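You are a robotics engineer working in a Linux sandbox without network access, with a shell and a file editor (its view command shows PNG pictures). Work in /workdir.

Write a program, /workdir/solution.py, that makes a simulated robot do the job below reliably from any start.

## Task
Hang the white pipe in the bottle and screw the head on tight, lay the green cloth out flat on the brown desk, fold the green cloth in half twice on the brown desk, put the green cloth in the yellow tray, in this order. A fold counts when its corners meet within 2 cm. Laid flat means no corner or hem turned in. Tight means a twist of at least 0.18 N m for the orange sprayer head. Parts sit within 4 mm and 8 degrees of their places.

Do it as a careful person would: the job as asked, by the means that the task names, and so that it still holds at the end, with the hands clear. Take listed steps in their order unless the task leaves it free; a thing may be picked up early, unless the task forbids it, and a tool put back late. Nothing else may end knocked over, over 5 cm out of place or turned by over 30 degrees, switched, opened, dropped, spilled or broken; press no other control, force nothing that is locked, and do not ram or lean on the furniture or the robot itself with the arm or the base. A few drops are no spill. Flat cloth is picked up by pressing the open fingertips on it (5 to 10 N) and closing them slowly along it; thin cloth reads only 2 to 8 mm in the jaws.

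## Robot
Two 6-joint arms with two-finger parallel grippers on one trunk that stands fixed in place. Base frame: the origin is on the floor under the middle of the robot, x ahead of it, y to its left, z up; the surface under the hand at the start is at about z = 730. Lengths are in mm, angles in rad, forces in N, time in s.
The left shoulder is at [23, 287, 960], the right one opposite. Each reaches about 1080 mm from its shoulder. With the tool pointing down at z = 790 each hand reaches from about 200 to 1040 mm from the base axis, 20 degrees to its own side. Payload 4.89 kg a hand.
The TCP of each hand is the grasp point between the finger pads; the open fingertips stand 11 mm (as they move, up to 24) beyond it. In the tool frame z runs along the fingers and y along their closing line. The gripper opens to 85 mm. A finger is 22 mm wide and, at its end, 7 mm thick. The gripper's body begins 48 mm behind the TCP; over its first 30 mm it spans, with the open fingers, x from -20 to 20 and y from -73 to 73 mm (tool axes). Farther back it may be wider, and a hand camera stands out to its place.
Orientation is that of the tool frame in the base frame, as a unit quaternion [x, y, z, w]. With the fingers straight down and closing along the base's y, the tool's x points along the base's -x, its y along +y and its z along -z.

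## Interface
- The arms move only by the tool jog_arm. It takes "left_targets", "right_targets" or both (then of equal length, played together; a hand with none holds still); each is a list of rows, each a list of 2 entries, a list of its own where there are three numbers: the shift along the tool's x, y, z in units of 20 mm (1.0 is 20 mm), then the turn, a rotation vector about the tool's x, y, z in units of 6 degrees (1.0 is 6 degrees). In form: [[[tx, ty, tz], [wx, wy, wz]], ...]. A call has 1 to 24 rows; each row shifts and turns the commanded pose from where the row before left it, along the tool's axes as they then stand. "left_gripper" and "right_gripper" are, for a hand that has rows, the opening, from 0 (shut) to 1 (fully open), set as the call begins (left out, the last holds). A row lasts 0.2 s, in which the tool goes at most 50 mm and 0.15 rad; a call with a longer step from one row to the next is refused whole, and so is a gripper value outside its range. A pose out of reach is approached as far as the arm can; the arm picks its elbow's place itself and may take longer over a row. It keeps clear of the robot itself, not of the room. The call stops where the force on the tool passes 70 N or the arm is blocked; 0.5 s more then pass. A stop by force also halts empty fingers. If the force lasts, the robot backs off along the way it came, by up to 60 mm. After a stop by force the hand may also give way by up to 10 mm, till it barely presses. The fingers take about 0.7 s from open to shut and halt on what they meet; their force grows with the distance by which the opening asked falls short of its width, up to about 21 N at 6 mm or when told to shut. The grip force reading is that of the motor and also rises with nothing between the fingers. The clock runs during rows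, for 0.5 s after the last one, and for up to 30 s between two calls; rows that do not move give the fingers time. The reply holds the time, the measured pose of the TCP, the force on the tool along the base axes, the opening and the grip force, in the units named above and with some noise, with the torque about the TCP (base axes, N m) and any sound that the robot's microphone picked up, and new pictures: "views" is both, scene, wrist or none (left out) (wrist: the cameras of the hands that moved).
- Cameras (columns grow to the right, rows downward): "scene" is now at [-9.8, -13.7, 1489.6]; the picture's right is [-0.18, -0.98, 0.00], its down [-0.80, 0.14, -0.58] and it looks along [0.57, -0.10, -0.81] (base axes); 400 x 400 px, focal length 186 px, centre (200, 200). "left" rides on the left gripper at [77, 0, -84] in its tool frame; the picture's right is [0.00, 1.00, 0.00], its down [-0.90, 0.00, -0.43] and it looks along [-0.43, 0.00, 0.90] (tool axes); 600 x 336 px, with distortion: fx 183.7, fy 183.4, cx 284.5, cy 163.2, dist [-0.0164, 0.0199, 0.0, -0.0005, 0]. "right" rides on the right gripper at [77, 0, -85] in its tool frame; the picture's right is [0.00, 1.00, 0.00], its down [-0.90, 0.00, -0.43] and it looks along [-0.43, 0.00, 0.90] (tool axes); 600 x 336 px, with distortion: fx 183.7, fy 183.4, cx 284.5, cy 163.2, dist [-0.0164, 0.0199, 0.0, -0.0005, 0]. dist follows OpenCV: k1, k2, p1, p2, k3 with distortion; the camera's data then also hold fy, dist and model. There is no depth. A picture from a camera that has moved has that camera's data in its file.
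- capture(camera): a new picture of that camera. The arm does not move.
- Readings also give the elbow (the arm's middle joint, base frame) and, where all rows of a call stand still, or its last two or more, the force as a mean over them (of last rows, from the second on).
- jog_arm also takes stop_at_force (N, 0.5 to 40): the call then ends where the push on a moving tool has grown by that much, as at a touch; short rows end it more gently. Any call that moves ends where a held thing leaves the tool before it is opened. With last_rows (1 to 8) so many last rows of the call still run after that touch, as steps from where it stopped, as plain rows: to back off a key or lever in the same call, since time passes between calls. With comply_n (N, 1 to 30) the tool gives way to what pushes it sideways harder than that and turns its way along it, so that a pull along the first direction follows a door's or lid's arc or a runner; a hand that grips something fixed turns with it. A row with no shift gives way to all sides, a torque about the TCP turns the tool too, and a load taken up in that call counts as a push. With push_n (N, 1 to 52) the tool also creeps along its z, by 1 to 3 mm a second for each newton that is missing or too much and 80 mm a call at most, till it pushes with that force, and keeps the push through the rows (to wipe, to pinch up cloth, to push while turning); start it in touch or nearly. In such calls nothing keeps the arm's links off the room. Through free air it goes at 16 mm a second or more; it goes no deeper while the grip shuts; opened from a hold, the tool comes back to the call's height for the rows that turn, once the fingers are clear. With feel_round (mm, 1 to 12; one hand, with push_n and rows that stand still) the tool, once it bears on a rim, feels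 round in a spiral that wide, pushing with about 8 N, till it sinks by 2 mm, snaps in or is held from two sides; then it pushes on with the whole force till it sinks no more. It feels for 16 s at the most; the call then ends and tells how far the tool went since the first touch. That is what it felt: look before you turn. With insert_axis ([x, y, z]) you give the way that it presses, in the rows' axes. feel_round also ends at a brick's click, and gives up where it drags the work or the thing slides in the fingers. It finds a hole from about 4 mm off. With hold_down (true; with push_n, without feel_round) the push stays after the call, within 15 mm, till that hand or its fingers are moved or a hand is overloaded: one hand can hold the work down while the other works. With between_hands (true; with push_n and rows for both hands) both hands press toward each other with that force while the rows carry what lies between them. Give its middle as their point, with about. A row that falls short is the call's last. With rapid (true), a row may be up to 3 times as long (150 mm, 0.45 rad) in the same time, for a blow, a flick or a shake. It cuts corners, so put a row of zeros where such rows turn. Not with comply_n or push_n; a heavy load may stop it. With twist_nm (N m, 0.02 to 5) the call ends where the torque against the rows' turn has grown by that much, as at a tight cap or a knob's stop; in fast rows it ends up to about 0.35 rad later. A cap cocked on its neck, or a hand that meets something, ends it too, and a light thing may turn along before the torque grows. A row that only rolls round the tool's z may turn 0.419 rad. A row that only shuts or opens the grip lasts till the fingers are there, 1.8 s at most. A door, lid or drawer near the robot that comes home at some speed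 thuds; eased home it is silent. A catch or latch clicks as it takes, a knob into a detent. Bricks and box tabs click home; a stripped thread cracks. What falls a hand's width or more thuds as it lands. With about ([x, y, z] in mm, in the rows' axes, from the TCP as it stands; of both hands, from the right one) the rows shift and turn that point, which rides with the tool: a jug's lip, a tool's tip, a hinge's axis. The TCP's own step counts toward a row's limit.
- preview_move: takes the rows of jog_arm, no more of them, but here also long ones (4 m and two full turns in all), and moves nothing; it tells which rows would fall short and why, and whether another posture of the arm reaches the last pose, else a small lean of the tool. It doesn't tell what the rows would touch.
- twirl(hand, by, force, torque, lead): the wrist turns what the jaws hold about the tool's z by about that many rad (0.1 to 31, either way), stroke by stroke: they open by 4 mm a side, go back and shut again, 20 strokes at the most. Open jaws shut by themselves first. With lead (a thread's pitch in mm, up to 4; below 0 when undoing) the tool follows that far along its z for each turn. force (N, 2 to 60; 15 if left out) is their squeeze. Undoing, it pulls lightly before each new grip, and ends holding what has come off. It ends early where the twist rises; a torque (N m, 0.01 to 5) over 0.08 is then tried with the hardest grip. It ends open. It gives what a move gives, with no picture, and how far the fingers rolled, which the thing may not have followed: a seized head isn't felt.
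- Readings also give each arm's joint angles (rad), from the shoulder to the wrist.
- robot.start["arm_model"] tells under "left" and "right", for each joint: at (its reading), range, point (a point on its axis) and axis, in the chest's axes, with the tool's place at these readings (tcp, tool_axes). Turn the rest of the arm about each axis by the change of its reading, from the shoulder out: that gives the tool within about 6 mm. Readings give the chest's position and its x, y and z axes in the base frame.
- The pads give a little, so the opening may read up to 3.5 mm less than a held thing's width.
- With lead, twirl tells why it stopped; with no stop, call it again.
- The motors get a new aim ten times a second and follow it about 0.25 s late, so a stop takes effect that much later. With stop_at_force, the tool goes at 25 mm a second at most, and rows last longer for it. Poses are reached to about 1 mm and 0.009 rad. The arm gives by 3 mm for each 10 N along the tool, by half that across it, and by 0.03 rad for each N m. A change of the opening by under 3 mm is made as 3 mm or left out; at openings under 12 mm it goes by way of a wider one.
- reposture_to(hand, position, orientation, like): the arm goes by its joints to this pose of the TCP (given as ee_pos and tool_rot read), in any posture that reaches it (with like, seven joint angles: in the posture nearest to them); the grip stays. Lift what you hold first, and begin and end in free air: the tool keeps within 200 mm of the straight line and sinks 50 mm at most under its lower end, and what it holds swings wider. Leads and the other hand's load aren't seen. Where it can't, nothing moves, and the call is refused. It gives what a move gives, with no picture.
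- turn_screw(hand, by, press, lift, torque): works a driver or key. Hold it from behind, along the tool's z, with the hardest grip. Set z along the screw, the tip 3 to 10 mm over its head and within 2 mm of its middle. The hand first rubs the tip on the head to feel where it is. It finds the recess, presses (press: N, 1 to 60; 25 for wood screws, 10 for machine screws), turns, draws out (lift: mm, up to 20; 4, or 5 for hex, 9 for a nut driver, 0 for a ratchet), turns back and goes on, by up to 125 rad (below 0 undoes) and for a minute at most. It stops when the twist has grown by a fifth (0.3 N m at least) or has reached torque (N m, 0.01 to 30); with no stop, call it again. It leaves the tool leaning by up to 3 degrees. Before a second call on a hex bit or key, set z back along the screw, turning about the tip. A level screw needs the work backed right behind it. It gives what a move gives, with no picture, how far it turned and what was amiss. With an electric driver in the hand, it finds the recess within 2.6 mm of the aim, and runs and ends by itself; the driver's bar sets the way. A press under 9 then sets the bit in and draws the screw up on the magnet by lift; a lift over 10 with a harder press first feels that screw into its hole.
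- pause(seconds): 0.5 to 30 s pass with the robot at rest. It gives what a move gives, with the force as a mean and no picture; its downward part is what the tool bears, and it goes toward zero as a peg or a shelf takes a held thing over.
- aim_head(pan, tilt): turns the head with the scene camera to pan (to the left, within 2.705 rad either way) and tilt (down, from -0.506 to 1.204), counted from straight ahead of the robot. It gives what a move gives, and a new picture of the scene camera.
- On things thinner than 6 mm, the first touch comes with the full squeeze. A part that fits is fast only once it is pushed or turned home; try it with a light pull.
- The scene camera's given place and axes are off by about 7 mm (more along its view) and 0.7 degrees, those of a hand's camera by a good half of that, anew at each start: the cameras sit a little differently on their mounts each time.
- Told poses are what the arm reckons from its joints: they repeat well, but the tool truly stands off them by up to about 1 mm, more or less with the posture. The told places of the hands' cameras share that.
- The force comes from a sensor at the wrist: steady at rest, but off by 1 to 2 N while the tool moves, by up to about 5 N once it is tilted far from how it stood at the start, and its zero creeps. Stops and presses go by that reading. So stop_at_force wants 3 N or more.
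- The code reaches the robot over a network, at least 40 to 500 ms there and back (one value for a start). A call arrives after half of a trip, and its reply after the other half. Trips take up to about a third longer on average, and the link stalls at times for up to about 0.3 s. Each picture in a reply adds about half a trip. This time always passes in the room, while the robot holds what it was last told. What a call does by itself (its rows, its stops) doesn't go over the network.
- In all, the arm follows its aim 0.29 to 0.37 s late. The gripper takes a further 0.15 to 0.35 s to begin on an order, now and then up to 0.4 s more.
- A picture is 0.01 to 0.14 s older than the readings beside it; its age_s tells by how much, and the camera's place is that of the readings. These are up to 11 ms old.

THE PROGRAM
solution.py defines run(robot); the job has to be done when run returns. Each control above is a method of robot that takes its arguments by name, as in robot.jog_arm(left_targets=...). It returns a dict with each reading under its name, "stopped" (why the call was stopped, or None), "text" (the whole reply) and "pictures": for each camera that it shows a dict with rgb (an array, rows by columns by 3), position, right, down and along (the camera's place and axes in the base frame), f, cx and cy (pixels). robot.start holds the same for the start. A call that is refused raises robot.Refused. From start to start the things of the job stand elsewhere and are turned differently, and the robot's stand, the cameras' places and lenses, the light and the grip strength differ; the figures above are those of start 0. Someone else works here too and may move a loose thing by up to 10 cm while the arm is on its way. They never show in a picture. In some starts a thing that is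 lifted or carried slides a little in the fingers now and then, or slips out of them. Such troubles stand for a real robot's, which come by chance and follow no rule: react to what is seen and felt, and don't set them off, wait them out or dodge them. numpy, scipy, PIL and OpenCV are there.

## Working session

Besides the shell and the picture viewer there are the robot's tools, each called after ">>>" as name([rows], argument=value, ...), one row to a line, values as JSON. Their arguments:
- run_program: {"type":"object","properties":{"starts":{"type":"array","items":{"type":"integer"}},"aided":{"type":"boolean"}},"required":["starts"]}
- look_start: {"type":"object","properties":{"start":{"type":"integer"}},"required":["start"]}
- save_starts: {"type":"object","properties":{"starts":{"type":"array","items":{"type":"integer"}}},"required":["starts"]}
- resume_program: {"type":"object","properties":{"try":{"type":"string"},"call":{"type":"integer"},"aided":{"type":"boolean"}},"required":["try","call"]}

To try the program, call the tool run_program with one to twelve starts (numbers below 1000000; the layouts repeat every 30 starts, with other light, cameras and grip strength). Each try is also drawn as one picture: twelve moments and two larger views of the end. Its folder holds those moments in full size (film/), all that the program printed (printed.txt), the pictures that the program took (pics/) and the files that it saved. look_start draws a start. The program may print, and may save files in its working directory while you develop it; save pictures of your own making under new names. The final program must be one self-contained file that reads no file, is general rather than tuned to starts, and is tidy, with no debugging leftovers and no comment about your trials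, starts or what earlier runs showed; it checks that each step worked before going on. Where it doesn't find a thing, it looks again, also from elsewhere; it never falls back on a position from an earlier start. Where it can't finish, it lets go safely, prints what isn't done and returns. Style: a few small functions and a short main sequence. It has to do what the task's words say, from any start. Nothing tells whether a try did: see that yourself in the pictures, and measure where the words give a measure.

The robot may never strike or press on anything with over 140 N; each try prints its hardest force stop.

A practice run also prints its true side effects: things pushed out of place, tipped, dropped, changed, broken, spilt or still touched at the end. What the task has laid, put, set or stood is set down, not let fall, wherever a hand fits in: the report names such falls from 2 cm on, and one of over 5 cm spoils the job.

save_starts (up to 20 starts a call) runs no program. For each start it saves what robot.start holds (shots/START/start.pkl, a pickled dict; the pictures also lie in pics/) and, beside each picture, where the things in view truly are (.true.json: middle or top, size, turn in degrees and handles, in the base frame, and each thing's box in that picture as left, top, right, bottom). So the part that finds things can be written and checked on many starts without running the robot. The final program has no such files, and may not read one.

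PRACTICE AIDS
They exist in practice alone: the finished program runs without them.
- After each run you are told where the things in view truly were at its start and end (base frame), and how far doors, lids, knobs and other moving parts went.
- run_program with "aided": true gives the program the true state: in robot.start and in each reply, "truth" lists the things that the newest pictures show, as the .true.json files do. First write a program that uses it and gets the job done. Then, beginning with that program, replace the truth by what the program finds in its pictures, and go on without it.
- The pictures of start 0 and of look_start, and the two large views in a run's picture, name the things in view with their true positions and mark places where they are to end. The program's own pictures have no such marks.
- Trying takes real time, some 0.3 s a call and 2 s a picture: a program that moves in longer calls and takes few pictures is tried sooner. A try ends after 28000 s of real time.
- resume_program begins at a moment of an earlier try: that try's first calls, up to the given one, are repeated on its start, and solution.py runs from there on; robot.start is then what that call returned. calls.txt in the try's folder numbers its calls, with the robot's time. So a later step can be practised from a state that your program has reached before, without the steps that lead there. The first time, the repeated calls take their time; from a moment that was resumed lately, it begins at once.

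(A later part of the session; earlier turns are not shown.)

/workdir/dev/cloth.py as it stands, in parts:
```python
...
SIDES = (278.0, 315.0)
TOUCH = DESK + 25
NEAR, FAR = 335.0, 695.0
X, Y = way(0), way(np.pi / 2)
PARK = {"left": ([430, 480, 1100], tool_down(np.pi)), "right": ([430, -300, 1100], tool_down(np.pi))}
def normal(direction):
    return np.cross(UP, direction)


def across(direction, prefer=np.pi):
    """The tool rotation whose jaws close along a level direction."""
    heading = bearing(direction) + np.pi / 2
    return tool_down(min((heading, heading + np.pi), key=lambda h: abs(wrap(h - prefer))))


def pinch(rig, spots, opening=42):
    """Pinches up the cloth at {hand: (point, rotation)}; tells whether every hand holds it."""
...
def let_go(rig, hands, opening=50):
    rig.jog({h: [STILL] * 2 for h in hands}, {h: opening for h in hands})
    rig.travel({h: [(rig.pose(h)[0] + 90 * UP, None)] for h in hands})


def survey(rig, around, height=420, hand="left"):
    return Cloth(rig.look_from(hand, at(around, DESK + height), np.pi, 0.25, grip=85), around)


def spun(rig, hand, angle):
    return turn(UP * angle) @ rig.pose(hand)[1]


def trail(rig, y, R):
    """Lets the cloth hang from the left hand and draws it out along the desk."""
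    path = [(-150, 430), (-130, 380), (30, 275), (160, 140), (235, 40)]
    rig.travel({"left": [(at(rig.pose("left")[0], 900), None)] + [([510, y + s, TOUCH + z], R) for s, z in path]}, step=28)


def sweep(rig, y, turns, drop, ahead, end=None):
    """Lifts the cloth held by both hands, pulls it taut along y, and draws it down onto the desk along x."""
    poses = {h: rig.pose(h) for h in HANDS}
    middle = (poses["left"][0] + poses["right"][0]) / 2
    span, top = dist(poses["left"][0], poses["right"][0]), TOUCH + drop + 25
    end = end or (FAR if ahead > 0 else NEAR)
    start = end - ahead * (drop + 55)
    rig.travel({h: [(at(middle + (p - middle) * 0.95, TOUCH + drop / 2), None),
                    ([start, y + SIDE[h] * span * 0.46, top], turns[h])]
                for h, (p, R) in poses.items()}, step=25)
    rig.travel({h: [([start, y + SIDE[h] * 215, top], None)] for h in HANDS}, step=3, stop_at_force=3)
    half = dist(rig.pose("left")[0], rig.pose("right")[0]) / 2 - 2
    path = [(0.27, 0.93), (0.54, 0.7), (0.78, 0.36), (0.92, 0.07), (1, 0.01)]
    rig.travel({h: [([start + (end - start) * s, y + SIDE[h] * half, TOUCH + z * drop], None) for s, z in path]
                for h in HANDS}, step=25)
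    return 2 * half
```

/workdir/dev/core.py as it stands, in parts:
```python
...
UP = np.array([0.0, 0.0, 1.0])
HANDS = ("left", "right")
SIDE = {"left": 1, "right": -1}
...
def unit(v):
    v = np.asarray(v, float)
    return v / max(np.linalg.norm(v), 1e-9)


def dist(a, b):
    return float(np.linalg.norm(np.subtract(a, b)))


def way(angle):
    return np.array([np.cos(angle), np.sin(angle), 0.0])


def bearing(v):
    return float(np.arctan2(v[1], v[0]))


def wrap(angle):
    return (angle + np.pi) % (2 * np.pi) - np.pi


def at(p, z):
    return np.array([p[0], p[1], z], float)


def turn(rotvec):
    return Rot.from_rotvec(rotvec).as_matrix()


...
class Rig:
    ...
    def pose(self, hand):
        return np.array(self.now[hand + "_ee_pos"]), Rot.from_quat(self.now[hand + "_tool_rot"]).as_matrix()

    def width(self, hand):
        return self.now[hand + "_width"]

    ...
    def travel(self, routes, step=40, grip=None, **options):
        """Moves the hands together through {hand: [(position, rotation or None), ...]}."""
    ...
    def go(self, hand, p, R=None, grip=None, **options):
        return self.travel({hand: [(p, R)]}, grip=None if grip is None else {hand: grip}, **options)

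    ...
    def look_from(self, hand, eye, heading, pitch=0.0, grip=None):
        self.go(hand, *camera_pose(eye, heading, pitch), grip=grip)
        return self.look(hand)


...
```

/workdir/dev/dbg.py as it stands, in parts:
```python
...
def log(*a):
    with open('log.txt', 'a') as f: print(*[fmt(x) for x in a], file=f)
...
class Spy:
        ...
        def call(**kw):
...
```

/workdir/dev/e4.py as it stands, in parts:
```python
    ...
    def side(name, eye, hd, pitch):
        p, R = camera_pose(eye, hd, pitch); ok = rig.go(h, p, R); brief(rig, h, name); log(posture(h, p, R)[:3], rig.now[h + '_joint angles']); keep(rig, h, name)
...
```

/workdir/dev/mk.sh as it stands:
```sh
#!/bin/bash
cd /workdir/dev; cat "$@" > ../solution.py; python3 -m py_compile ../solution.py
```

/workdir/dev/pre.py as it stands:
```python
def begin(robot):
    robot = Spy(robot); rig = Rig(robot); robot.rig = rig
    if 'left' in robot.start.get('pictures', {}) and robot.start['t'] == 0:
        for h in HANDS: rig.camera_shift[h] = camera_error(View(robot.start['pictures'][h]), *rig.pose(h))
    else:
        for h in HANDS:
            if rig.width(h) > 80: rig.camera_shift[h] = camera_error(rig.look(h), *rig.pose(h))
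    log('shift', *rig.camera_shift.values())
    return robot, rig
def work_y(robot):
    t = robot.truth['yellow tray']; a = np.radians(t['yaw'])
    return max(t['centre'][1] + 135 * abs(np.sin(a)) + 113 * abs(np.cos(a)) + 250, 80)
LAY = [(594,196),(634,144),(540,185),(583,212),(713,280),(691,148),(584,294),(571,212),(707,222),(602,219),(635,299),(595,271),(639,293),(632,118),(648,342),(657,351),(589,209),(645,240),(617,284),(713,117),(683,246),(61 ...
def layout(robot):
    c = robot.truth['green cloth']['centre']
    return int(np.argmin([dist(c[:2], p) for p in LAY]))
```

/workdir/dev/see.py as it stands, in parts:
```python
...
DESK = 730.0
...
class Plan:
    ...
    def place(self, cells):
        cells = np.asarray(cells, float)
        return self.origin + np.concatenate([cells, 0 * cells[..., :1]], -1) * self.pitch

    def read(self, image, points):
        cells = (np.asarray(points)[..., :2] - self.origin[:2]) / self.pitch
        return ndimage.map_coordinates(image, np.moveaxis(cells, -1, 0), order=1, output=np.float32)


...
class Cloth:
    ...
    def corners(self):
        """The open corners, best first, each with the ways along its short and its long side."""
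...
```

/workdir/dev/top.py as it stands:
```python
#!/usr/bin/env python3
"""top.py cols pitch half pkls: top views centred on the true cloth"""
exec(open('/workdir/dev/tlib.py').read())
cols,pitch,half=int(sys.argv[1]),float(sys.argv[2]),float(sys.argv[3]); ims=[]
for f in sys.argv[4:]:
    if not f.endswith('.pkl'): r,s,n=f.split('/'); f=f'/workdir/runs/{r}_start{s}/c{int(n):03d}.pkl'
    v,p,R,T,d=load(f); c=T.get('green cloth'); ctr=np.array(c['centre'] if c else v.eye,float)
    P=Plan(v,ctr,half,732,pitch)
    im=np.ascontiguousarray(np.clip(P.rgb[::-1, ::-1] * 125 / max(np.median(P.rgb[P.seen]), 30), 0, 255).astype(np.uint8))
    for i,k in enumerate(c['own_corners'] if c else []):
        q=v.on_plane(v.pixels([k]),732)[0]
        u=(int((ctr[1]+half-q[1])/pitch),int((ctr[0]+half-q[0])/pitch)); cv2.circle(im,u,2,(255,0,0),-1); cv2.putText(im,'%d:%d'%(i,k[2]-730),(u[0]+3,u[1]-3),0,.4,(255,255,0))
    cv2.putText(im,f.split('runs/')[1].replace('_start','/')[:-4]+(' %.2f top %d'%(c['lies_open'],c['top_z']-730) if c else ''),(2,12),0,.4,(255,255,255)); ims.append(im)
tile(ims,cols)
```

View /workdir/tmp/m.png

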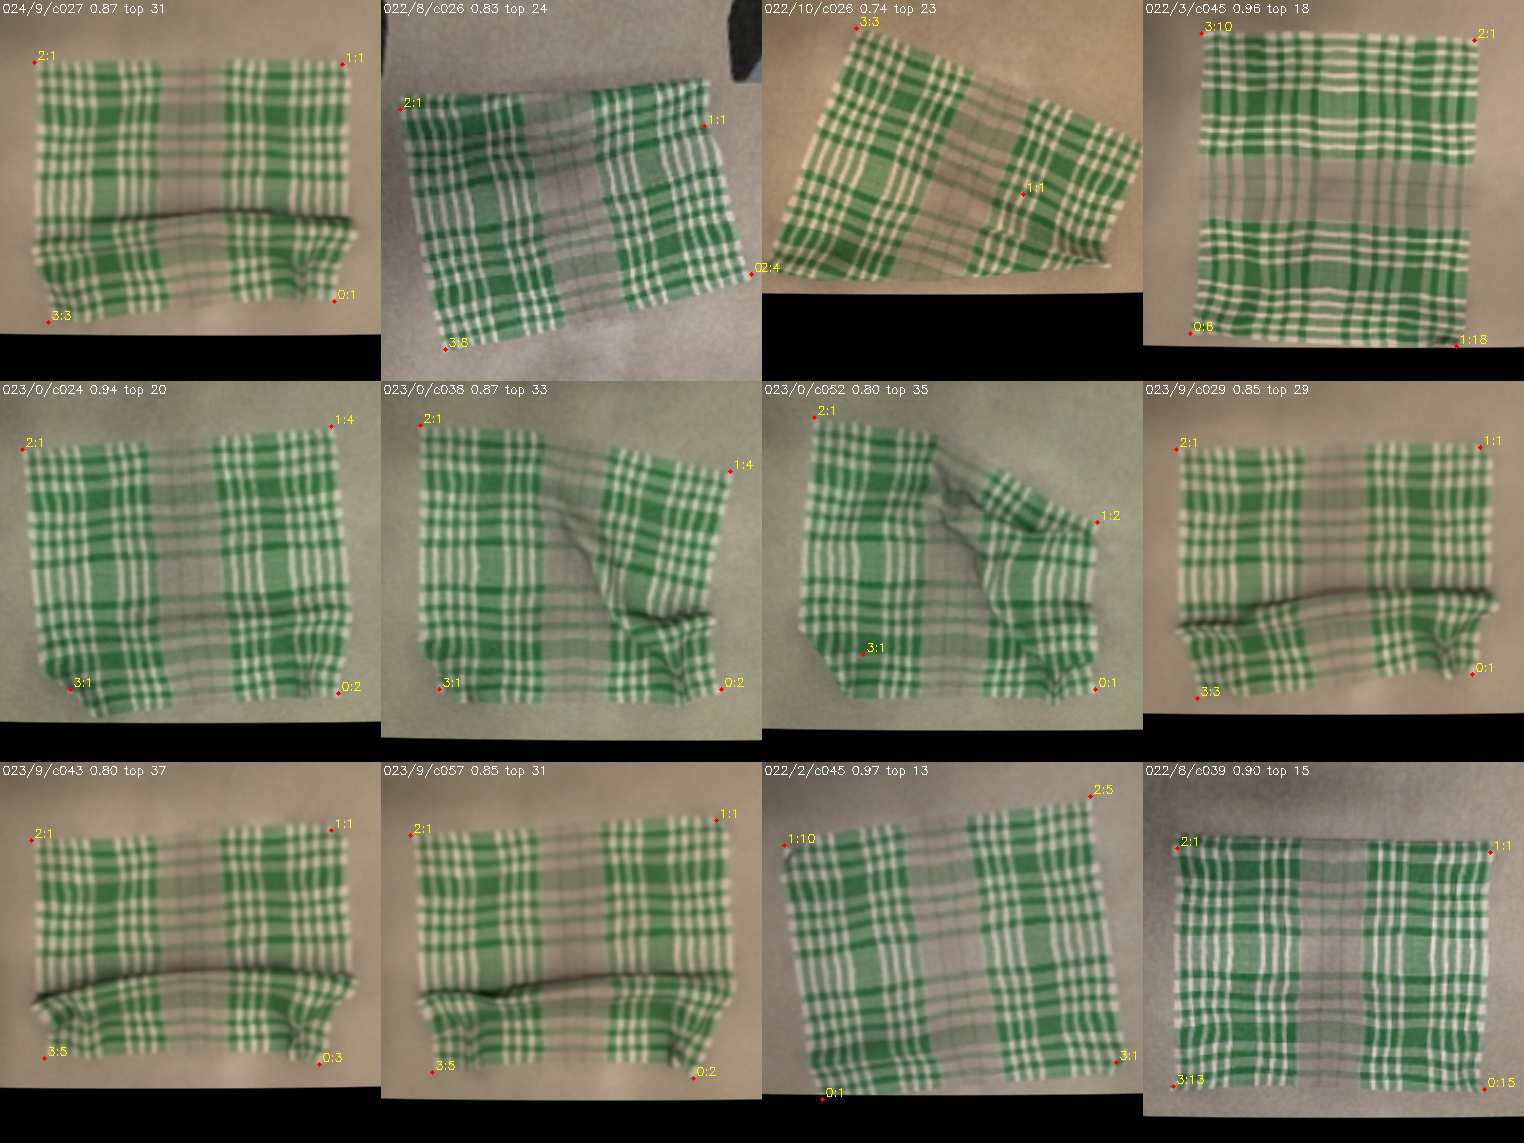

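```bash
cd /workdir/dev
python3 - <<'E'
s=open('cloth.py').read()
s=s.replace("NEAR, FAR = 335.0, 695.0","NEAR, FAR = 335.0, 730.0")
s=s.replace("start = end - ahead * (drop + 55)","start = end - ahead * (drop + 92)")
s=s.replace("[(0.27, 0.93), (0.54, 0.7), (0.78, 0.36), (0.92, 0.07), (1, 0.01)]","[(0.2, 0.92), (0.43, 0.64), (0.66, 0.28), (0.82, 0.05), (1, 0.01)]")
s=s.replace("""    end = end or (FAR if ahead > 0 else NEAR)
""","""    end = end or (NEAR + drop + 92 if ahead > 0 else NEAR)
""")
s+='''

def hem_spot(cloth, corner, k, gap):
    """The place to pinch a corner's side k, `gap` from the corner, and how far the hem strays from that side."""
    along, inward = corner.sides[k], corner.sides[1 - k]
    offsets = cloth.points - corner.place
    stray = []
    for s in (gap - 18, gap, gap + 18):
        depth = offsets[abs(offsets @ along - s) < 4] @ inward
        stray.append(depth.min() if len(depth) else 99)
    return corner.place + gap * along + (np.clip(stray[1], -15, 15) + 11) * inward, np.abs(stray).max()


def open_edges(corners):
    """The pairs of corners that share a side, best first: (corner for the left hand, for the right, side)."""
    pairs = []
    for pair in combinations([c for c in corners if c.fit > 0.5], 2):
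        a, b = sorted(pair, key=lambda c: -c.place[1])
        chord = b.place - a.place
        for k in (0, 1):
            straight = min(a.sides[k] @ unit(chord), -b.sides[k] @ unit(chord))
            if straight > 0.8 and 200 < np.linalg.norm(chord) < SIDES[k] + 20 and a.sides[1 - k] @ b.sides[1 - k] > 0:
                pairs.append((a.fit + b.fit + straight + 0.3 * abs(unit(chord)[1]), (a, b, k)))
    return [pair for _, pair in sorted(pairs, key=lambda pair: -pair[0])]
'''
open('cloth.py','w').write(s)
s=open('pre.py').read().replace("+ 250, 80)","+ 210, 70)"); open('pre.py','w').write(s)
E
cat > e19.py <<'E'

def show(cs): log('corners', *[np.r_[c.fit * 100, c.place[:2]].astype(int) for c in cs])

def unfurl(rig, y, cloth, V):
    tip, inward = cloth.tip(unit([.4, 1, 0]))
    spot = [(tip + 28 * inward, across(normal(inward))), (tip + 42 * inward, across(normal(inward))), (tip + 40 * inward, across(inward))][V]
    if not pinch(rig, {'left': spot}): return let_go(rig, ['left'])
    R0 = rig.pose('left')[1]
    facing = lambda d: turn(UP * wrap(bearing(d) - bearing(inward))) @ R0
    for d in (-Y, unit(-Y + 2 * X), unit(-Y - 2 * X)):
        trail(rig, y + 30, facing(d))
        if rig.width('left') < .4: return let_go(rig, ['left'])
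        cloth = survey(rig, [510, y - 40, 0], 330, 'right')
        cs = [c for c in cloth.corners() if dist(c.place[:2], rig.pose('left')[0][:2]) > 240]; show(cs)
        options = [(hem_spot(cloth, c, k, 60), c, k) for c in cs if c.fit > 0.5 for k in (0, 1)]
        options = sorted([o for o in options if o[0][1] < 14 and dist(o[0][0][:2], rig.pose('left')[0][:2]) > 200], key=lambda o: o[0][1])
        if options: break
        rig.go('right', *PARK['right'])
    if options:
        (p, stray), c, k = options[0]; e, n = c.sides[k], c.sides[1 - k]; log('hem', k, stray)
        spin = wrap(bearing(Y) - bearing(n + 0.5 * e)); ahead = np.sign((turn(UP * spin) @ e)[0])
    else:
        tip, n = cloth.tip(-Y); e = normal(n); p = tip + 35 * n; spin = wrap(bearing(Y) - bearing(n)); ahead = 1
    if pinch(rig, {'right': (p, across(e))}):
        log('diag span', sweep(rig, y, {'left': facing(-Y), 'right': spun(rig, 'right', spin)}, 240, ahead, 520 + ahead * 140))
    let_go(rig, HANDS)
    rig.go('right', *PARK['right'])

def spread(rig, y, cloth, a, b, k):
    spots = {h: (hem_spot(cloth, c, k, 42)[0], across(c.sides[k])) for h, c in zip(HANDS, (a, b))}
    if pinch(rig, spots):
        spins = {h: wrap(bearing(-SIDE[h] * Y) - bearing(c.sides[k])) for h, c in zip(HANDS, (a, b))}
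        ahead = -np.sign((turn(UP * spins['left']) @ a.sides[1 - k])[0])
        log('span', sweep(rig, y, {h: spun(rig, h, spins[h]) for h in HANDS}, SIDES[1 - k] - 12, ahead), 'k', k, 'ahead', ahead)
    let_go(rig, HANDS)
    rig.go('right', *PARK['right'])

def run(robot):
    robot, rig = begin(robot); y = work_y(robot); V = layout(robot) % 3; log('variant', V)
    cloth = survey(rig, np.array(robot.truth['green cloth']['centre']), 280)
    for n in range(4):
        cs = cloth.corners(); show(cs); edges = open_edges(cs)
        if robot.truth['green cloth']['lies_open'] > 0.985: break
        if edges: spread(rig, y, cloth, *edges[0])
        else: unfurl(rig, y, cloth, V)
        cloth = survey(rig, [500, y, 0], 440)
E
./mk.sh core.py see.py cloth.py dbg.py pre.py e19.py
```

```text
(no output)
```

>>> run_program(starts=[0,1,2,3,4,5,6,7,8,9,10,11], aided=true)

```text
start 0: the program ran to its end; ended at 158 s after 58 calls; force stops 0; side effects: none; picture: runs/025_start0/film.png
truly, at the start (base frame, mm): small bottle middle [513.0, -252.0, 809.0], turned 88.0 degrees; suction pipe middle [563.0, -395.0, 741.0], turned 88.0 degrees; orange sprayer head middle [613.0, -270.0, 764.0], turned 88.0 degrees; green cloth middle [594.0, 196.0, 753.0], its own corners [[619.0, 189.0, 734.0], [629.0, 97.0, 747.0], [576.0, 127.0, 737.0], [641.0, 296.0, 732.0]], 19% lying open; brown desk top [613.0, -95.0, 730.0], turned -90.0 degrees; round tray top [566.0, -333.0, 734.0], turned 88.0 degrees; yellow tray middle [566.0, -333.0, 756.0], turned 88.0 degrees
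truly, at the end (base frame, mm): small bottle middle [513.0, -252.0, 809.0], turned 88.0 degrees; suction pipe middle [563.0, -395.0, 741.0], turned 88.0 degrees; orange sprayer head middle [613.0, -270.0, 764.0], turned 88.0 degrees; green cloth middle [427.0, 55.0, 735.0], its own corners [[429.0, -35.0, 731.0], [480.0, -139.0, 733.0], [581.0, 157.0, 731.0], [330.0, 239.0, 739.0]], 69% lying open; brown desk top [613.0, -95.0, 730.0], turned -90.0 degrees; round tray top [566.0, -333.0, 734.0], turned 88.0 degrees; yellow tray middle [566.0, -333.0, 756.0], turned 88.0 degrees

start 1: the program ran to its end; ended at 174 s after 58 calls; force stops 0; side effects: none; picture: runs/025_start1/film.png
truly, at the start (base frame, mm): small bottle middle [596.0, -223.0, 809.0], turned 64.0 degrees; suction pipe middle [582.0, -373.0, 741.0], turned 64.0 degrees; orange sprayer head middle [679.0, -281.0, 764.0], turned 64.0 degrees; green cloth middle [634.0, 144.0, 752.0], its own corners [[660.0, 129.0, 731.0], [658.0, 44.0, 746.0], [577.0, 119.0, 761.0], [695.0, 241.0, 732.0]], 22% lying open; brown desk top [713.0, -145.0, 730.0], turned -90.0 degrees; round tray top [610.0, -319.0, 734.0], turned 64.0 degrees; yellow tray middle [610.0, -319.0, 756.0], turned 64.0 degrees
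truly, at the end (base frame, mm): small bottle middle [596.0, -223.0, 809.0], turned 64.0 degrees; suction pipe middle [582.0, -373.0, 741.0], turned 64.0 degrees; orange sprayer head middle [679.0, -281.0, 764.0], turned 64.0 degrees; green cloth middle [459.0, 67.0, 732.0], its own corners [[322.0, -75.0, 735.0], [592.0, -87.0, 733.0], [593.0, 224.0, 731.0], [345.0, 199.0, 731.0]], 95% lying open; brown desk top [713.0, -145.0, 730.0], turned -90.0 degrees; round tray top [610.0, -319.0, 734.0], turned 64.0 degrees; yellow tray middle [610.0, -319.0, 756.0], turned 64.0 degrees

start 2: the program ran to its end; ended at 360 s after 115 calls; force stops 0; side effects: none; picture: runs/025_start2/film.png
truly, at the start (base frame, mm): small bottle middle [401.0, -266.0, 809.0], turned 163.0 degrees; suction pipe middle [552.0, -256.0, 741.0], turned 163.0 degrees; orange sprayer head middle [446.0, -175.0, 764.0], turned 163.0 degrees; green cloth middle [540.0, 185.0, 749.0], its own corners [[590.0, 203.0, 732.0], [637.0, 119.0, 758.0], [498.0, 191.0, 731.0], [552.0, 293.0, 738.0]], 27% lying open; brown desk top [613.0, -45.0, 730.0], turned -90.0 degrees; round tray top [494.0, -237.0, 734.0], turned 163.0 degrees; yellow tray middle [494.0, -237.0, 756.0], turned 163.0 degrees
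truly, at the end (base frame, mm): small bottle middle [401.0, -266.0, 809.0], turned 163.0 degrees; suction pipe middle [552.0, -256.0, 741.0], turned 163.0 degrees; orange sprayer head middle [446.0, -175.0, 764.0], turned 163.0 degrees; green cloth middle [615.0, 150.0, 739.0], its own corners [[708.0, 0.0, 731.0], [486.0, 67.0, 731.0], [532.0, 228.0, 731.0], [637.0, 243.0, 731.0]], 55% lying open; brown desk top [613.0, -45.0, 730.0], turned -90.0 degrees; round tray top [494.0, -237.0, 734.0], turned 163.0 degrees; yellow tray middle [494.0, -237.0, 756.0], turned 163.0 degrees

start 3: the program ran to its end; ended at 289 s after 96 calls; force stops 0; side effects: none; picture: runs/025_start3/film.png
truly, at the start (base frame, mm): small bottle middle [558.0, -317.0, 809.0], turned 136.0 degrees; suction pipe middle [698.0, -375.0, 741.0], turned 136.0 degrees; orange sprayer head middle [639.0, -255.0, 764.0], turned 136.0 degrees; green cloth middle [583.0, 212.0, 752.0], its own corners [[627.0, 196.0, 731.0], [616.0, 111.0, 741.0], [529.0, 259.0, 733.0], [650.0, 283.0, 731.0]], 23% lying open; brown desk top [663.0, -95.0, 730.0], turned -90.0 degrees; round tray top [654.0, -332.0, 734.0], turned 136.0 degrees; yellow tray middle [654.0, -332.0, 756.0], turned 136.0 degrees
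truly, at the end (base frame, mm): small bottle middle [558.0, -317.0, 809.0], turned 136.0 degrees; suction pipe middle [698.0, -375.0, 741.0], turned 136.0 degrees; orange sprayer head middle [639.0, -255.0, 764.0], turned 136.0 degrees; green cloth middle [574.0, 75.0, 734.0], its own corners [[707.0, -43.0, 731.0], [463.0, -46.0, 731.0], [445.0, 200.0, 731.0], [696.0, 202.0, 731.0]], 89% lying open; brown desk top [663.0, -95.0, 730.0], turned -90.0 degrees; round tray top [654.0, -332.0, 734.0], turned 136.0 degrees; yellow tray middle [654.0, -332.0, 756.0], turned 136.0 degrees

start 4: the program ran to its end; ended at 228 s after 75 calls; force stops 0; side effects: none; picture: runs/025_start4/film.png
truly, at the start (base frame, mm): small bottle middle [617.0, -131.0, 809.0], turned 142.0 degrees; suction pipe middle [762.0, -175.0, 741.0], turned 142.0 degrees; orange sprayer head middle [690.0, -62.0, 764.0], turned 142.0 degrees; green cloth middle [713.0, 280.0, 752.0], its own corners [[749.0, 276.0, 732.0], [725.0, 177.0, 756.0], [671.0, 238.0, 731.0], [751.0, 386.0, 732.0]], 20% lying open; brown desk top [713.0, 5.0, 730.0], turned -90.0 degrees; round tray top [714.0, -137.0, 734.0], turned 142.0 degrees; yellow tray middle [714.0, -137.0, 756.0], turned 142.0 degrees
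truly, at the end (base frame, mm): small bottle middle [617.0, -131.0, 809.0], turned 142.0 degrees; suction pipe middle [762.0, -175.0, 741.0], turned 142.0 degrees; orange sprayer head middle [690.0, -62.0, 764.0], turned 142.0 degrees; green cloth middle [488.0, 452.0, 751.0], its own corners [[457.0, 411.0, 731.0], [515.0, 429.0, 731.0], [386.0, 410.0, 734.0], [539.0, 484.0, 749.0]], 22% lying open; brown desk top [713.0, 5.0, 730.0], turned -90.0 degrees; round tray top [714.0, -137.0, 734.0], turned 142.0 degrees

start 5: the program ran to its end; ended at 225 s after 80 calls; force stops 0; side effects: none; picture: runs/025_start5/film.png
truly, at the start (base frame, mm): small bottle middle [686.0, -351.0, 809.0], turned -155.0 degrees; suction pipe middle [792.0, -243.0, 741.0], turned -155.0 degrees; orange sprayer head middle [658.0, -254.0, 764.0], turned -155.0 degrees; green cloth middle [691.0, 148.0, 754.0], its own corners [[717.0, 156.0, 735.0], [756.0, 76.0, 739.0], [649.0, 138.0, 787.0], [696.0, 270.0, 731.0]], 23% lying open; brown desk top [713.0, -145.0, 730.0], turned -90.0 degrees; round tray top [736.0, -268.0, 734.0], turned -155.0 degrees; yellow tray middle [736.0, -268.0, 756.0], turned -155.0 degrees
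truly, at the end (base frame, mm): small bottle middle [686.0, -351.0, 809.0], turned -155.0 degrees; suction pipe middle [792.0, -243.0, 741.0], turned -155.0 degrees; orange sprayer head middle [658.0, -254.0, 764.0], turned -155.0 degrees; green cloth middle [644.0, 120.0, 735.0], its own corners [[466.0, 152.0, 735.0], [602.0, -67.0, 731.0], [685.0, 38.0, 732.0], [690.0, 239.0, 731.0]], 67% lying open; brown desk top [713.0, -145.0, 730.0], turned -90.0 degrees; round tray top [736.0, -268.0, 734.0], turned -155.0 degrees

start 6: the program ran to its end; ended at 232 s after 72 calls; force stops 0; side effects: none; picture: runs/025_start6/film.png
truly, at the start (base frame, mm): small bottle middle [437.0, -352.0, 809.0], turned -162.0 degrees; suction pipe middle [555.0, -257.0, 741.0], turned -162.0 degrees; orange sprayer head middle [421.0, -253.0, 764.0], turned -162.0 degrees; green cloth middle [584.0, 294.0, 752.0], its own corners [[612.0, 296.0, 731.0], [642.0, 221.0, 745.0], [592.0, 204.0, 731.0], [602.0, 397.0, 731.0]], 20% lying open; brown desk top [613.0, -45.0, 730.0], turned -90.0 degrees; round tray top [496.0, -275.0, 734.0], turned -162.0 degrees; yellow tray middle [496.0, -275.0, 756.0], turned -162.0 degrees
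truly, at the end (base frame, mm): small bottle middle [437.0, -352.0, 809.0], turned -162.0 degrees; suction pipe middle [555.0, -257.0, 741.0], turned -162.0 degrees; orange sprayer head middle [421.0, -253.0, 764.0], turned -162.0 degrees; green cloth middle [424.0, 72.0, 735.0], its own corners [[503.0, 4.0, 731.0], [422.0, -124.0, 733.0], [572.0, 143.0, 731.0], [380.0, 263.0, 741.0]], 57% lying open; brown desk top [613.0, -45.0, 730.0], turned -90.0 degrees; round tray top [496.0, -275.0, 734.0], turned -162.0 degrees; yellow tray middle [496.0, -275.0, 756.0], turned -162.0 degrees

start 7: the program ran to its end; ended at 164 s after 58 calls; force stops 0; side effects: none; picture: runs/025_start7/film.png
truly, at the start (base frame, mm): small bottle middle [754.0, -464.0, 809.0], turned -93.0 degrees; suction pipe middle [706.0, -320.0, 741.0], turned -93.0 degrees; orange sprayer head middle [654.0, -444.0, 764.0], turned -93.0 degrees; green cloth middle [571.0, 212.0, 749.0], its own corners [[601.0, 203.0, 731.0], [627.0, 126.0, 739.0], [527.0, 196.0, 766.0], [609.0, 335.0, 732.0]], 23% lying open; brown desk top [663.0, -45.0, 730.0], turned -90.0 degrees; round tray top [702.0, -382.0, 734.0], turned -93.0 degrees; yellow tray middle [702.0, -382.0, 756.0], turned -93.0 degrees
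truly, at the end (base frame, mm): small bottle middle [754.0, -464.0, 809.0], turned -93.0 degrees; suction pipe middle [706.0, -320.0, 741.0], turned -93.0 degrees; orange sprayer head middle [654.0, -444.0, 764.0], turned -93.0 degrees; green cloth middle [602.0, 75.0, 733.0], its own corners [[455.0, 214.0, 731.0], [444.0, -51.0, 732.0], [740.0, -7.0, 731.0], [764.0, 188.0, 735.0]], 92% lying open; brown desk top [663.0, -45.0, 730.0], turned -90.0 degrees; round tray top [702.0, -382.0, 734.0], turned -93.0 degrees

start 8: the program ran to its end; ended at 188 s after 66 calls; force stops 0; side effects: none; picture: runs/025_start8/film.png
truly, at the start (base frame, mm): small bottle middle [666.0, -435.0, 809.0], turned -93.0 degrees; suction pipe middle [618.0, -291.0, 741.0], turned -93.0 degrees; orange sprayer head middle [567.0, -415.0, 764.0], turned -93.0 degrees; green cloth middle [707.0, 222.0, 753.0], its own corners [[738.0, 220.0, 731.0], [760.0, 141.0, 742.0], [659.0, 180.0, 755.0], [739.0, 330.0, 732.0]], 21% lying open; brown desk top [713.0, -45.0, 730.0], turned -90.0 degrees; round tray top [615.0, -352.0, 734.0], turned -93.0 degrees; yellow tray middle [615.0, -352.0, 756.0], turned -93.0 degrees
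truly, at the end (base frame, mm): small bottle middle [666.0, -435.0, 809.0], turned -93.0 degrees; suction pipe middle [618.0, -291.0, 741.0], turned -93.0 degrees; orange sprayer head middle [567.0, -415.0, 764.0], turned -93.0 degrees; green cloth middle [460.0, 79.0, 734.0], its own corners [[591.0, 221.0, 734.0], [320.0, 213.0, 737.0], [342.0, 30.0, 731.0], [585.0, -65.0, 735.0]], 80% lying open; brown desk top [713.0, -45.0, 730.0], turned -90.0 degrees; round tray top [615.0, -352.0, 734.0], turned -93.0 degrees; yellow tray middle [615.0, -352.0, 756.0], turned -93.0 degrees

start 9: the program ran to its end; ended at 176 s after 65 calls; force stops 0; side effects: none; picture: runs/025_start9/film.png
truly, at the start (base frame, mm): small bottle middle [610.0, -424.0, 809.0], turned 165.0 degrees; suction pipe middle [761.0, -408.0, 741.0], turned 165.0 degrees; orange sprayer head middle [650.0, -331.0, 764.0], turned 165.0 degrees; green cloth middle [602.0, 219.0, 749.0], its own corners [[633.0, 225.0, 731.0], [660.0, 147.0, 740.0], [547.0, 193.0, 748.0], [613.0, 328.0, 731.0]], 22% lying open; brown desk top [613.0, -45.0, 730.0], turned -90.0 degrees; round tray top [701.0, -391.0, 734.0], turned 165.0 degrees; yellow tray middle [701.0, -391.0, 756.0], turned 165.0 degrees
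truly, at the end (base frame, mm): small bottle middle [610.0, -424.0, 809.0], turned 165.0 degrees; suction pipe middle [761.0, -408.0, 741.0], turned 165.0 degrees; orange sprayer head middle [650.0, -331.0, 764.0], turned 165.0 degrees; green cloth middle [429.0, 70.0, 734.0], its own corners [[418.0, -135.0, 738.0], [519.0, 53.0, 733.0], [367.0, 280.0, 749.0], [477.0, 74.0, 731.0]], 55% lying open; brown desk top [613.0, -45.0, 730.0], turned -90.0 degrees; round tray top [701.0, -391.0, 734.0], turned 165.0 degrees

start 10: the program ran to its end; ended at 464 s after 138 calls; force stops 0; side effects: none; picture: runs/025_start10/film.png
truly, at the start (base frame, mm): small bottle middle [440.0, -398.0, 809.0], turned 150.0 degrees; suction pipe middle [590.0, -422.0, 741.0], turned 150.0 degrees; orange sprayer head middle [504.0, -319.0, 764.0], turned 150.0 degrees; green cloth middle [635.0, 299.0, 753.0], its own corners [[689.0, 287.0, 731.0], [678.0, 206.0, 761.0], [588.0, 329.0, 731.0], [693.0, 385.0, 735.0]], 25% lying open; brown desk top [663.0, 5.0, 730.0], turned -90.0 degrees; round tray top [537.0, -391.0, 734.0], turned 150.0 degrees; yellow tray middle [537.0, -391.0, 756.0], turned 150.0 degrees
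truly, at the end (base frame, mm): small bottle middle [440.0, -398.0, 809.0], turned 150.0 degrees; suction pipe middle [590.0, -422.0, 741.0], turned 150.0 degrees; orange sprayer head middle [504.0, -319.0, 764.0], turned 150.0 degrees; green cloth middle [634.0, 78.0, 745.0], its own corners [[615.0, -69.0, 731.0], [619.0, 21.0, 741.0], [541.0, 115.0, 731.0], [612.0, 159.0, 731.0]], 28% lying open; brown desk top [663.0, 5.0, 730.0], turned -90.0 degrees; round tray top [537.0, -391.0, 734.0], turned 150.0 degrees; yellow tray middle [537.0, -391.0, 756.0], turned 150.0 degrees

start 11: the program ran to its end; ended at 171 s after 62 calls; force stops 0; side effects: none; picture: runs/025_start11/film.png
truly, at the start (base frame, mm): small bottle middle [690.0, -290.0, 809.0], turned -34.0 degrees; suction pipe middle [542.0, -256.0, 741.0], turned -34.0 degrees; orange sprayer head middle [622.0, -364.0, 764.0], turned -34.0 degrees; green cloth middle [595.0, 271.0, 751.0], its own corners [[631.0, 279.0, 733.0], [664.0, 188.0, 757.0], [587.0, 191.0, 731.0], [611.0, 375.0, 732.0]], 21% lying open; brown desk top [663.0, 5.0, 730.0], turned -90.0 degrees; round tray top [593.0, -291.0, 734.0], turned -34.0 degrees; yellow tray middle [593.0, -291.0, 756.0], turned -34.0 degrees
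truly, at the end (base frame, mm): small bottle middle [690.0, -290.0, 809.0], turned -34.0 degrees; suction pipe middle [542.0, -256.0, 741.0], turned -34.0 degrees; orange sprayer head middle [622.0, -364.0, 764.0], turned -34.0 degrees; green cloth middle [637.0, 96.0, 734.0], its own corners [[455.0, 86.0, 731.0], [623.0, -96.0, 732.0], [625.0, 81.0, 731.0], [656.0, 247.0, 731.0]], 73% lying open; brown desk top [663.0, 5.0, 730.0], turned -90.0 degrees; round tray top [593.0, -291.0, 734.0], turned -34.0 degrees; yellow tray middle [593.0, -291.0, 756.0], turned -34.0 degrees
```

```bash
cd /workdir; cat > dev/seq.py <<'E'
#!/usr/bin/env python3
"""seq.py run: per start, the sequence of surveys and sweeps"""
import sys,glob,re
for r in sorted(glob.glob(f'/workdir/runs/{sys.argv[1]}_start*'), key=lambda r: int(r.split('start')[1])):
    out=[];op='';ok=''
    for l in open(r+'/log.txt'):
        m=re.search(r'cloth \[\[.*\]\] ([0-9.]+) top',l)
        if m: op=m.group(1)[-2:] if m.group(1)[0]=='0' else '100'
        if 'capture' in l and 'survey' in l: out.append('%s:%s'%(l.split()[0],op))
        m=re.search(r"^#\d+ t\d+ pinch\S* \{[^}]*gripper': 0.0\}",l)
        if m and 'push_n' not in l: out.append('p('+','.join('%s/%s'%w for w in re.findall(r' w([0-9.]+) g(\d+)',l))+')')
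        if 'span' in l: out.append(('D' if 'diag' in l else 'S')+l.split('span')[1].split()[0].split('.')[0])
        if 'left the tool' in l: out.append('SLIP')
        if 'out of reach' in l: out.append('REACH')
        if 'blocked' in l or 'its limit' in l: out.append('HIT')
        if l.startswith('!'): out.append(l[1:].strip())
    print(r.split('start')[1]+':',' '.join(out))
E
python3 dev/seq.py 025; W=8 python3 dev/sheet.py 025 -8 2.3 220 survey 0,1,3,5,6,7,8,9,11
```

```text
0: #2:19 p(0.0/18) #10:20 p(0.0/17) #18:20 p(2.5/6) #26:38 p(2.5/21) D311 #38:47 p(2.5/21) #46:36 p(2.8/8) D321 #58:69
1: #2:22 p(2.0/37) #10:33 p(2.9/9) D310 #22:49 p(2.3/37,2.3/37) S191 #35:92 p(2.3/37,0.0/29) SLIP #45:94 p(2.3/37,4.1/13) S191 #58:95
2: #2:27 p(3.8/6) #10:44 p(2.6/36) D314 #22:35 p(2.9/35) #30:32 #35:34 #40:28 p(2.9/14) D242 #53:68 p(5.1/4) #61:37 #66:24 #71:27 p(3.5/35) D193 #84:43 p(3.8/3) #92:30 #97:26 #102:26 p(3.5/8) D187 #115:55
3: #2:23 p(3.6/33) #10:25 #18:27 #23:28 p(4.8/32) D182 #36:25 p(3.1/15) #44:22 #52:27 #57:32 p(2.1/33) D285 #70:49 p(6.1/7,7.6/7) S192 #83:74 p(2.3/32,2.7/33) S191 #96:89
4: #2:20 p(3.2/4) #10:27 #15:30 #20:27 SLIP p(0.0/16) #30:28 p(0.0/18) SLIP #38:28 p(4.0/2) #46:22 #51:27 #56:20 REACH REACH REACH p(0.0/17) REACH #67:21 p(0.0/17) #75:22
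5: #2:23 p(2.4/24) #10:31 #15:40 #20:29 p(0.0/19) #30:31 p(8.3/17) #38:32 #43:30 #48:35 p(3.2/4) D303 #60:66 p(1.9/24,0.0/19) #70:66 p(0.0/0,2.9/5) #80:67
6: #2:20 p(3.2/22) #10:39 p(2.4/22) D290 #22:83 p(3.5/6) #30:38 p(3.2/6) D304 #42:60 p(0.0/0,2.9/6) #52:59 p(3.2/22) #60:49 p(2.9/3) D343 #72:57
7: #2:23 p(2.5/2) #10:37 p(2.5/24) D315 #22:59 p(6.1/6,2.5/10) S173 #35:96 p(2.2/24,4.0/8) S174 #48:90 p(0.0/0,2.9/11) SLIP #58:92
8: #2:21 p(4.7/5) #10:28 #15:25 #20:27 p(3.1/5) D171 #33:46 p(2.3/29,2.3/29) S189 #46:84 p(2.3/30,0.0/21) SLIP #56:85 p(2.7/7,0.0/21) SLIP #66:80
9: #2:22 p(2.1/28) #10:35 p(2.4/27) D333 #22:63 p(0.0/14,2.4/28) SLIP #32:62 p(2.4/28,2.4/28) S190 #45:90 p(2.4/28) #53:43 p(2.4/28) D347 #65:55
10: #2:25 p(3.6/5) #10:30 #18:21 #23:28 p(1.2/31) D280 #36:44 p(4.4/20) #44:33 #52:27 #57:33 p(1.6/31) D184 #70:37 p(4.4/30) #78:35 #86:30 #91:30 p(2.4/13) D168 #104:40 p(4.8/20) #112:32 #120:28 #125:23 p(4.4/31) D157 #138:28
11: #2:21 p(2.1/23) #10:48 p(2.4/23) D302 #22:75 p(0.0/19,2.8/8) SLIP #32:74 p(2.1/23) #40:48 p(2.4/23) D306 #52:72 p(0.0/19,2.4/23) SLIP #62:73
```

View /workdir/tmp/m.png

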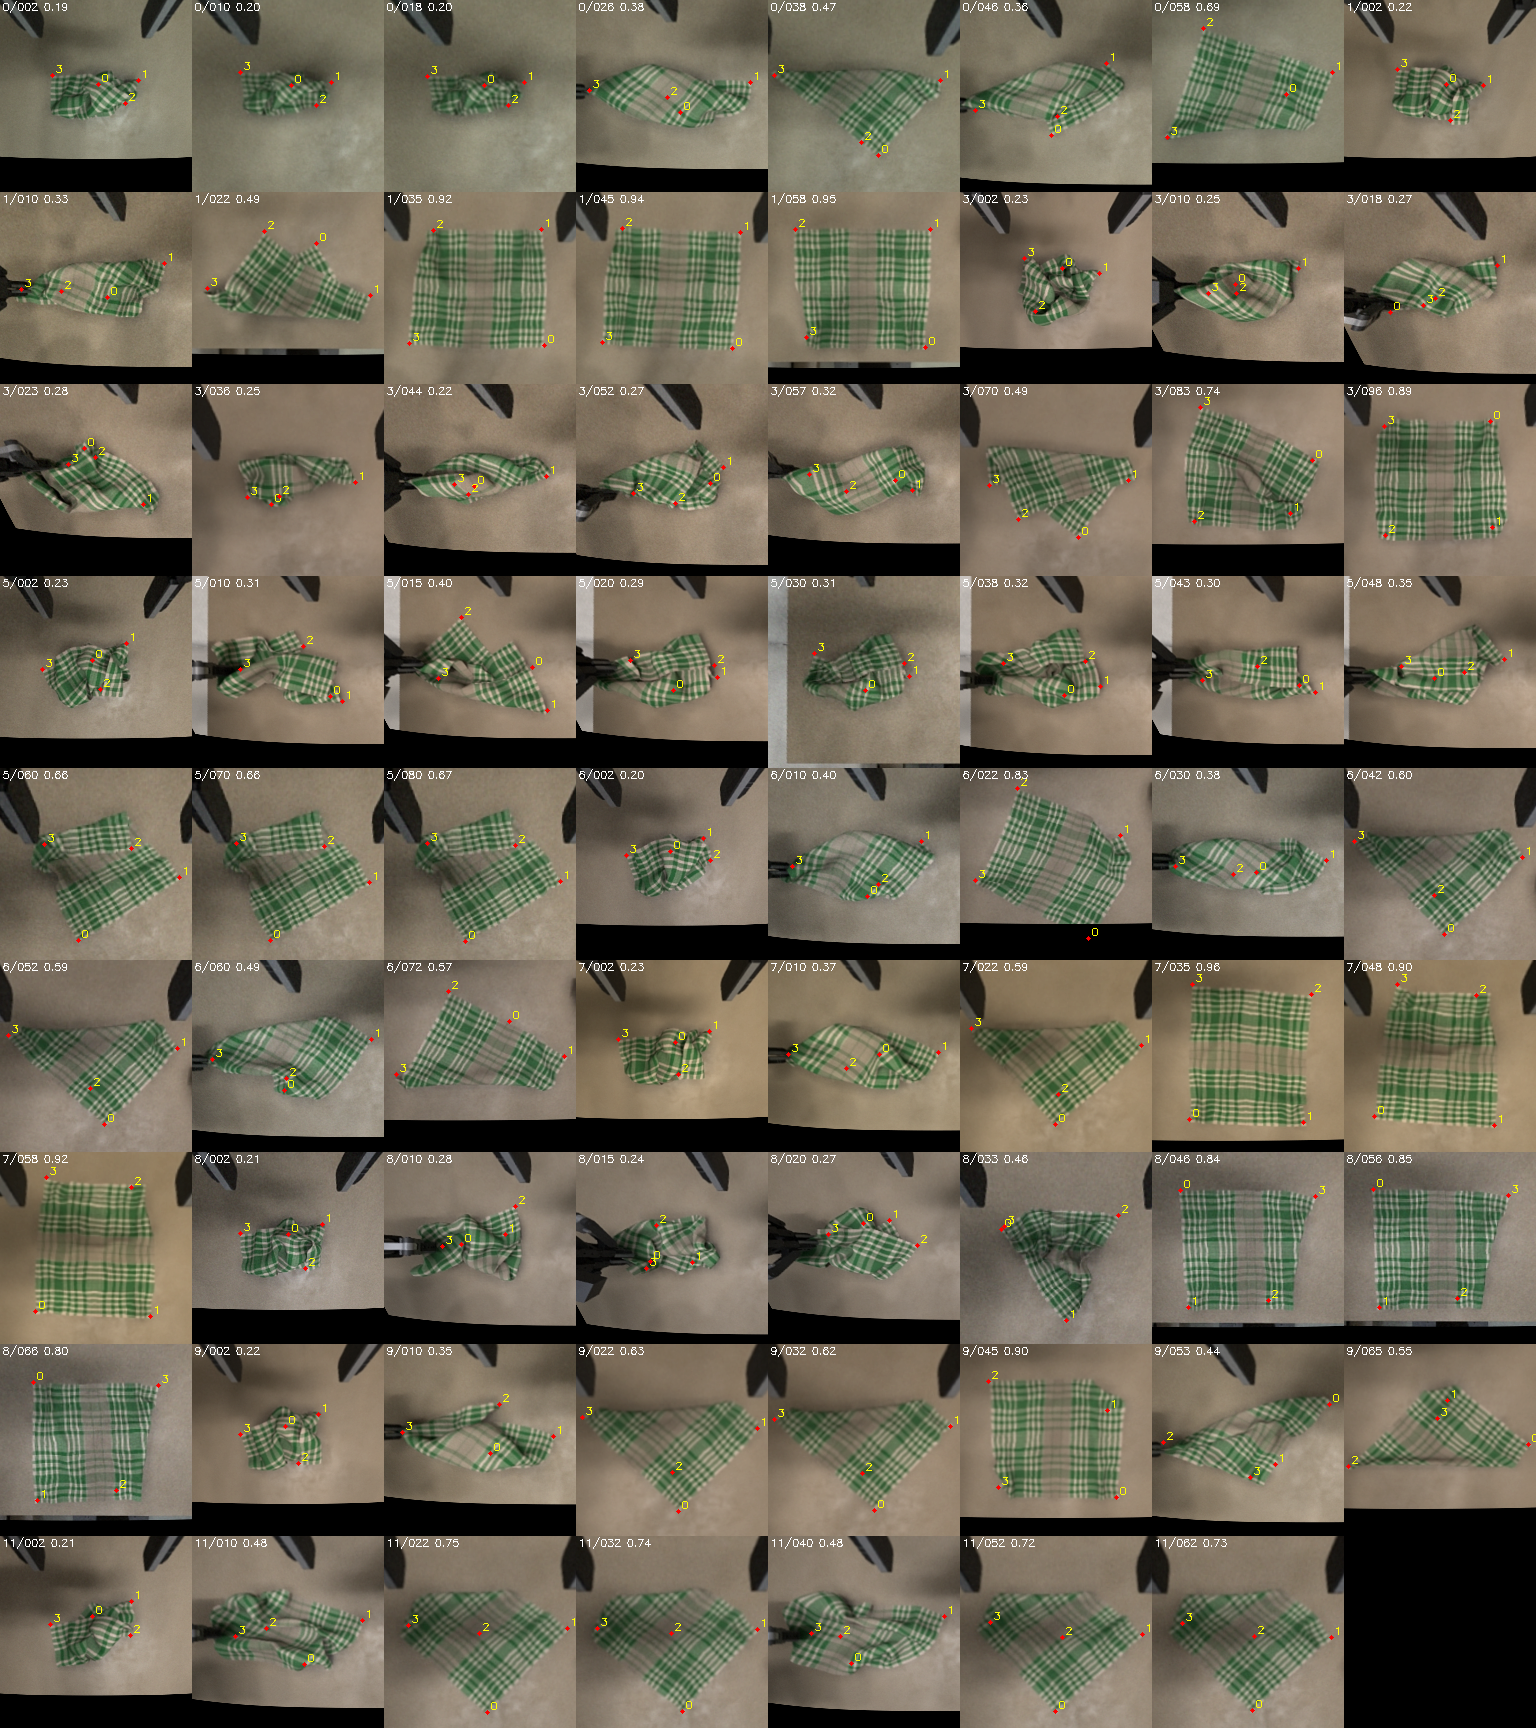

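```bash
cd /workdir/dev
cat > e20.py <<'E'

def box_of(cloth):
    (x, y), (a, b), deg = cv2.minAreaRect(cloth.hull); e = way(np.radians(deg))
    if abs(e[0]) < abs(e[1]): e, a, b = normal(e), b, a
    return np.array([x, y, DESK]), e * np.sign(e[0]), a, b

def run(robot):
    robot, rig = begin(robot); y = 70
    cloth = survey(rig, [570, y, 0], 440)
    c, e, a, b = box_of(cloth); n = normal(e); log('box', c, e, a, b)
    pinch(rig, {h: (c + SIDE[h] * (b / 2 - 15) * n, across(e, SIDE[h] * np.pi / 2)) for h in HANDS})
    log('span', sweep(rig, y, {h: spun(rig, h, -bearing(e)) for h in HANDS}, a / 2 - 10, 1, 640))
    let_go(rig, HANDS, 35); rig.go('right', *PARK['right'])
    cloth = survey(rig, [560, y, 0], 330)
    c, e, a, b = box_of(cloth); n = normal(e); log('box', c, e, a, b)
    rig.look_from('left', [330, y, 830], np.pi, 1.1)
    pinch(rig, {'left': (c, across(n))}, 50)
    drop = b / 2 - 10
    rig.go('left', at(c - n * 90, TOUCH + drop + 25), step=20)
    rig.look_from('right', [c[0], y - 300, 900], -np.pi / 2, 1.2)
    rig.travel({'left': [(at(c + n * (-90 + s * (drop + 60)), TOUCH + z * drop), None) for s, z in [(0.2, 0.92), (0.43, 0.64), (0.66, 0.28), (0.82, 0.05), (1, 0.02)]]}, step=20)
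    let_go(rig, ['left'], 35)
    rig.look_from('right', [c[0], y - 200, 850], -np.pi / 2, 1.1); rig.go('right', *PARK['right'])
    cloth = survey(rig, [560, y, 0], 330)
    rig.look_from('left', [380, y + 30, 830], np.pi, 1.1)
E
./mk.sh core.py see.py cloth.py dbg.py pre.py e20.py; sed -n 33,37p ../runs/025_start7/calls.txt | cut -c1-100
```

```text
33 100.3 s jog_arm
34 102.8 s jog_arm
35 102.9 s capture
36 107.9 s jog_arm
37 109.6 s jog_arm
```

>>> resume_program(try="025_start7", call=34, aided=true)

```text
start 7: the program ran to its end; ended at 175 s after 35 calls; force stops 0; side effects: none; picture: runs/026_start7/film.png
truly, at the start (base frame, mm): small bottle middle [754.0, -464.0, 809.0], turned -93.0 degrees; suction pipe middle [706.0, -320.0, 741.0], turned -93.0 degrees; orange sprayer head middle [654.0, -444.0, 764.0], turned -93.0 degrees; green cloth middle [571.0, 212.0, 749.0], its own corners [[601.0, 203.0, 731.0], [627.0, 126.0, 739.0], [527.0, 196.0, 766.0], [609.0, 335.0, 732.0]], 23% lying open; brown desk top [663.0, -45.0, 730.0], turned -90.0 degrees; round tray top [702.0, -382.0, 734.0], turned -93.0 degrees; yellow tray middle [702.0, -382.0, 756.0], turned -93.0 degrees
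truly, at the end (base frame, mm): small bottle middle [754.0, -464.0, 809.0], turned -93.0 degrees; suction pipe middle [706.0, -320.0, 741.0], turned -93.0 degrees; orange sprayer head middle [654.0, -444.0, 764.0], turned -93.0 degrees; green cloth middle [553.0, 127.0, 745.0], its own corners [[488.0, 62.0, 731.0], [479.0, 68.0, 736.0], [535.0, 37.0, 731.0], [520.0, 74.0, 735.0]], 24% lying open; brown desk top [663.0, -45.0, 730.0], turned -90.0 degrees; round tray top [702.0, -382.0, 734.0], turned -93.0 degrees
```

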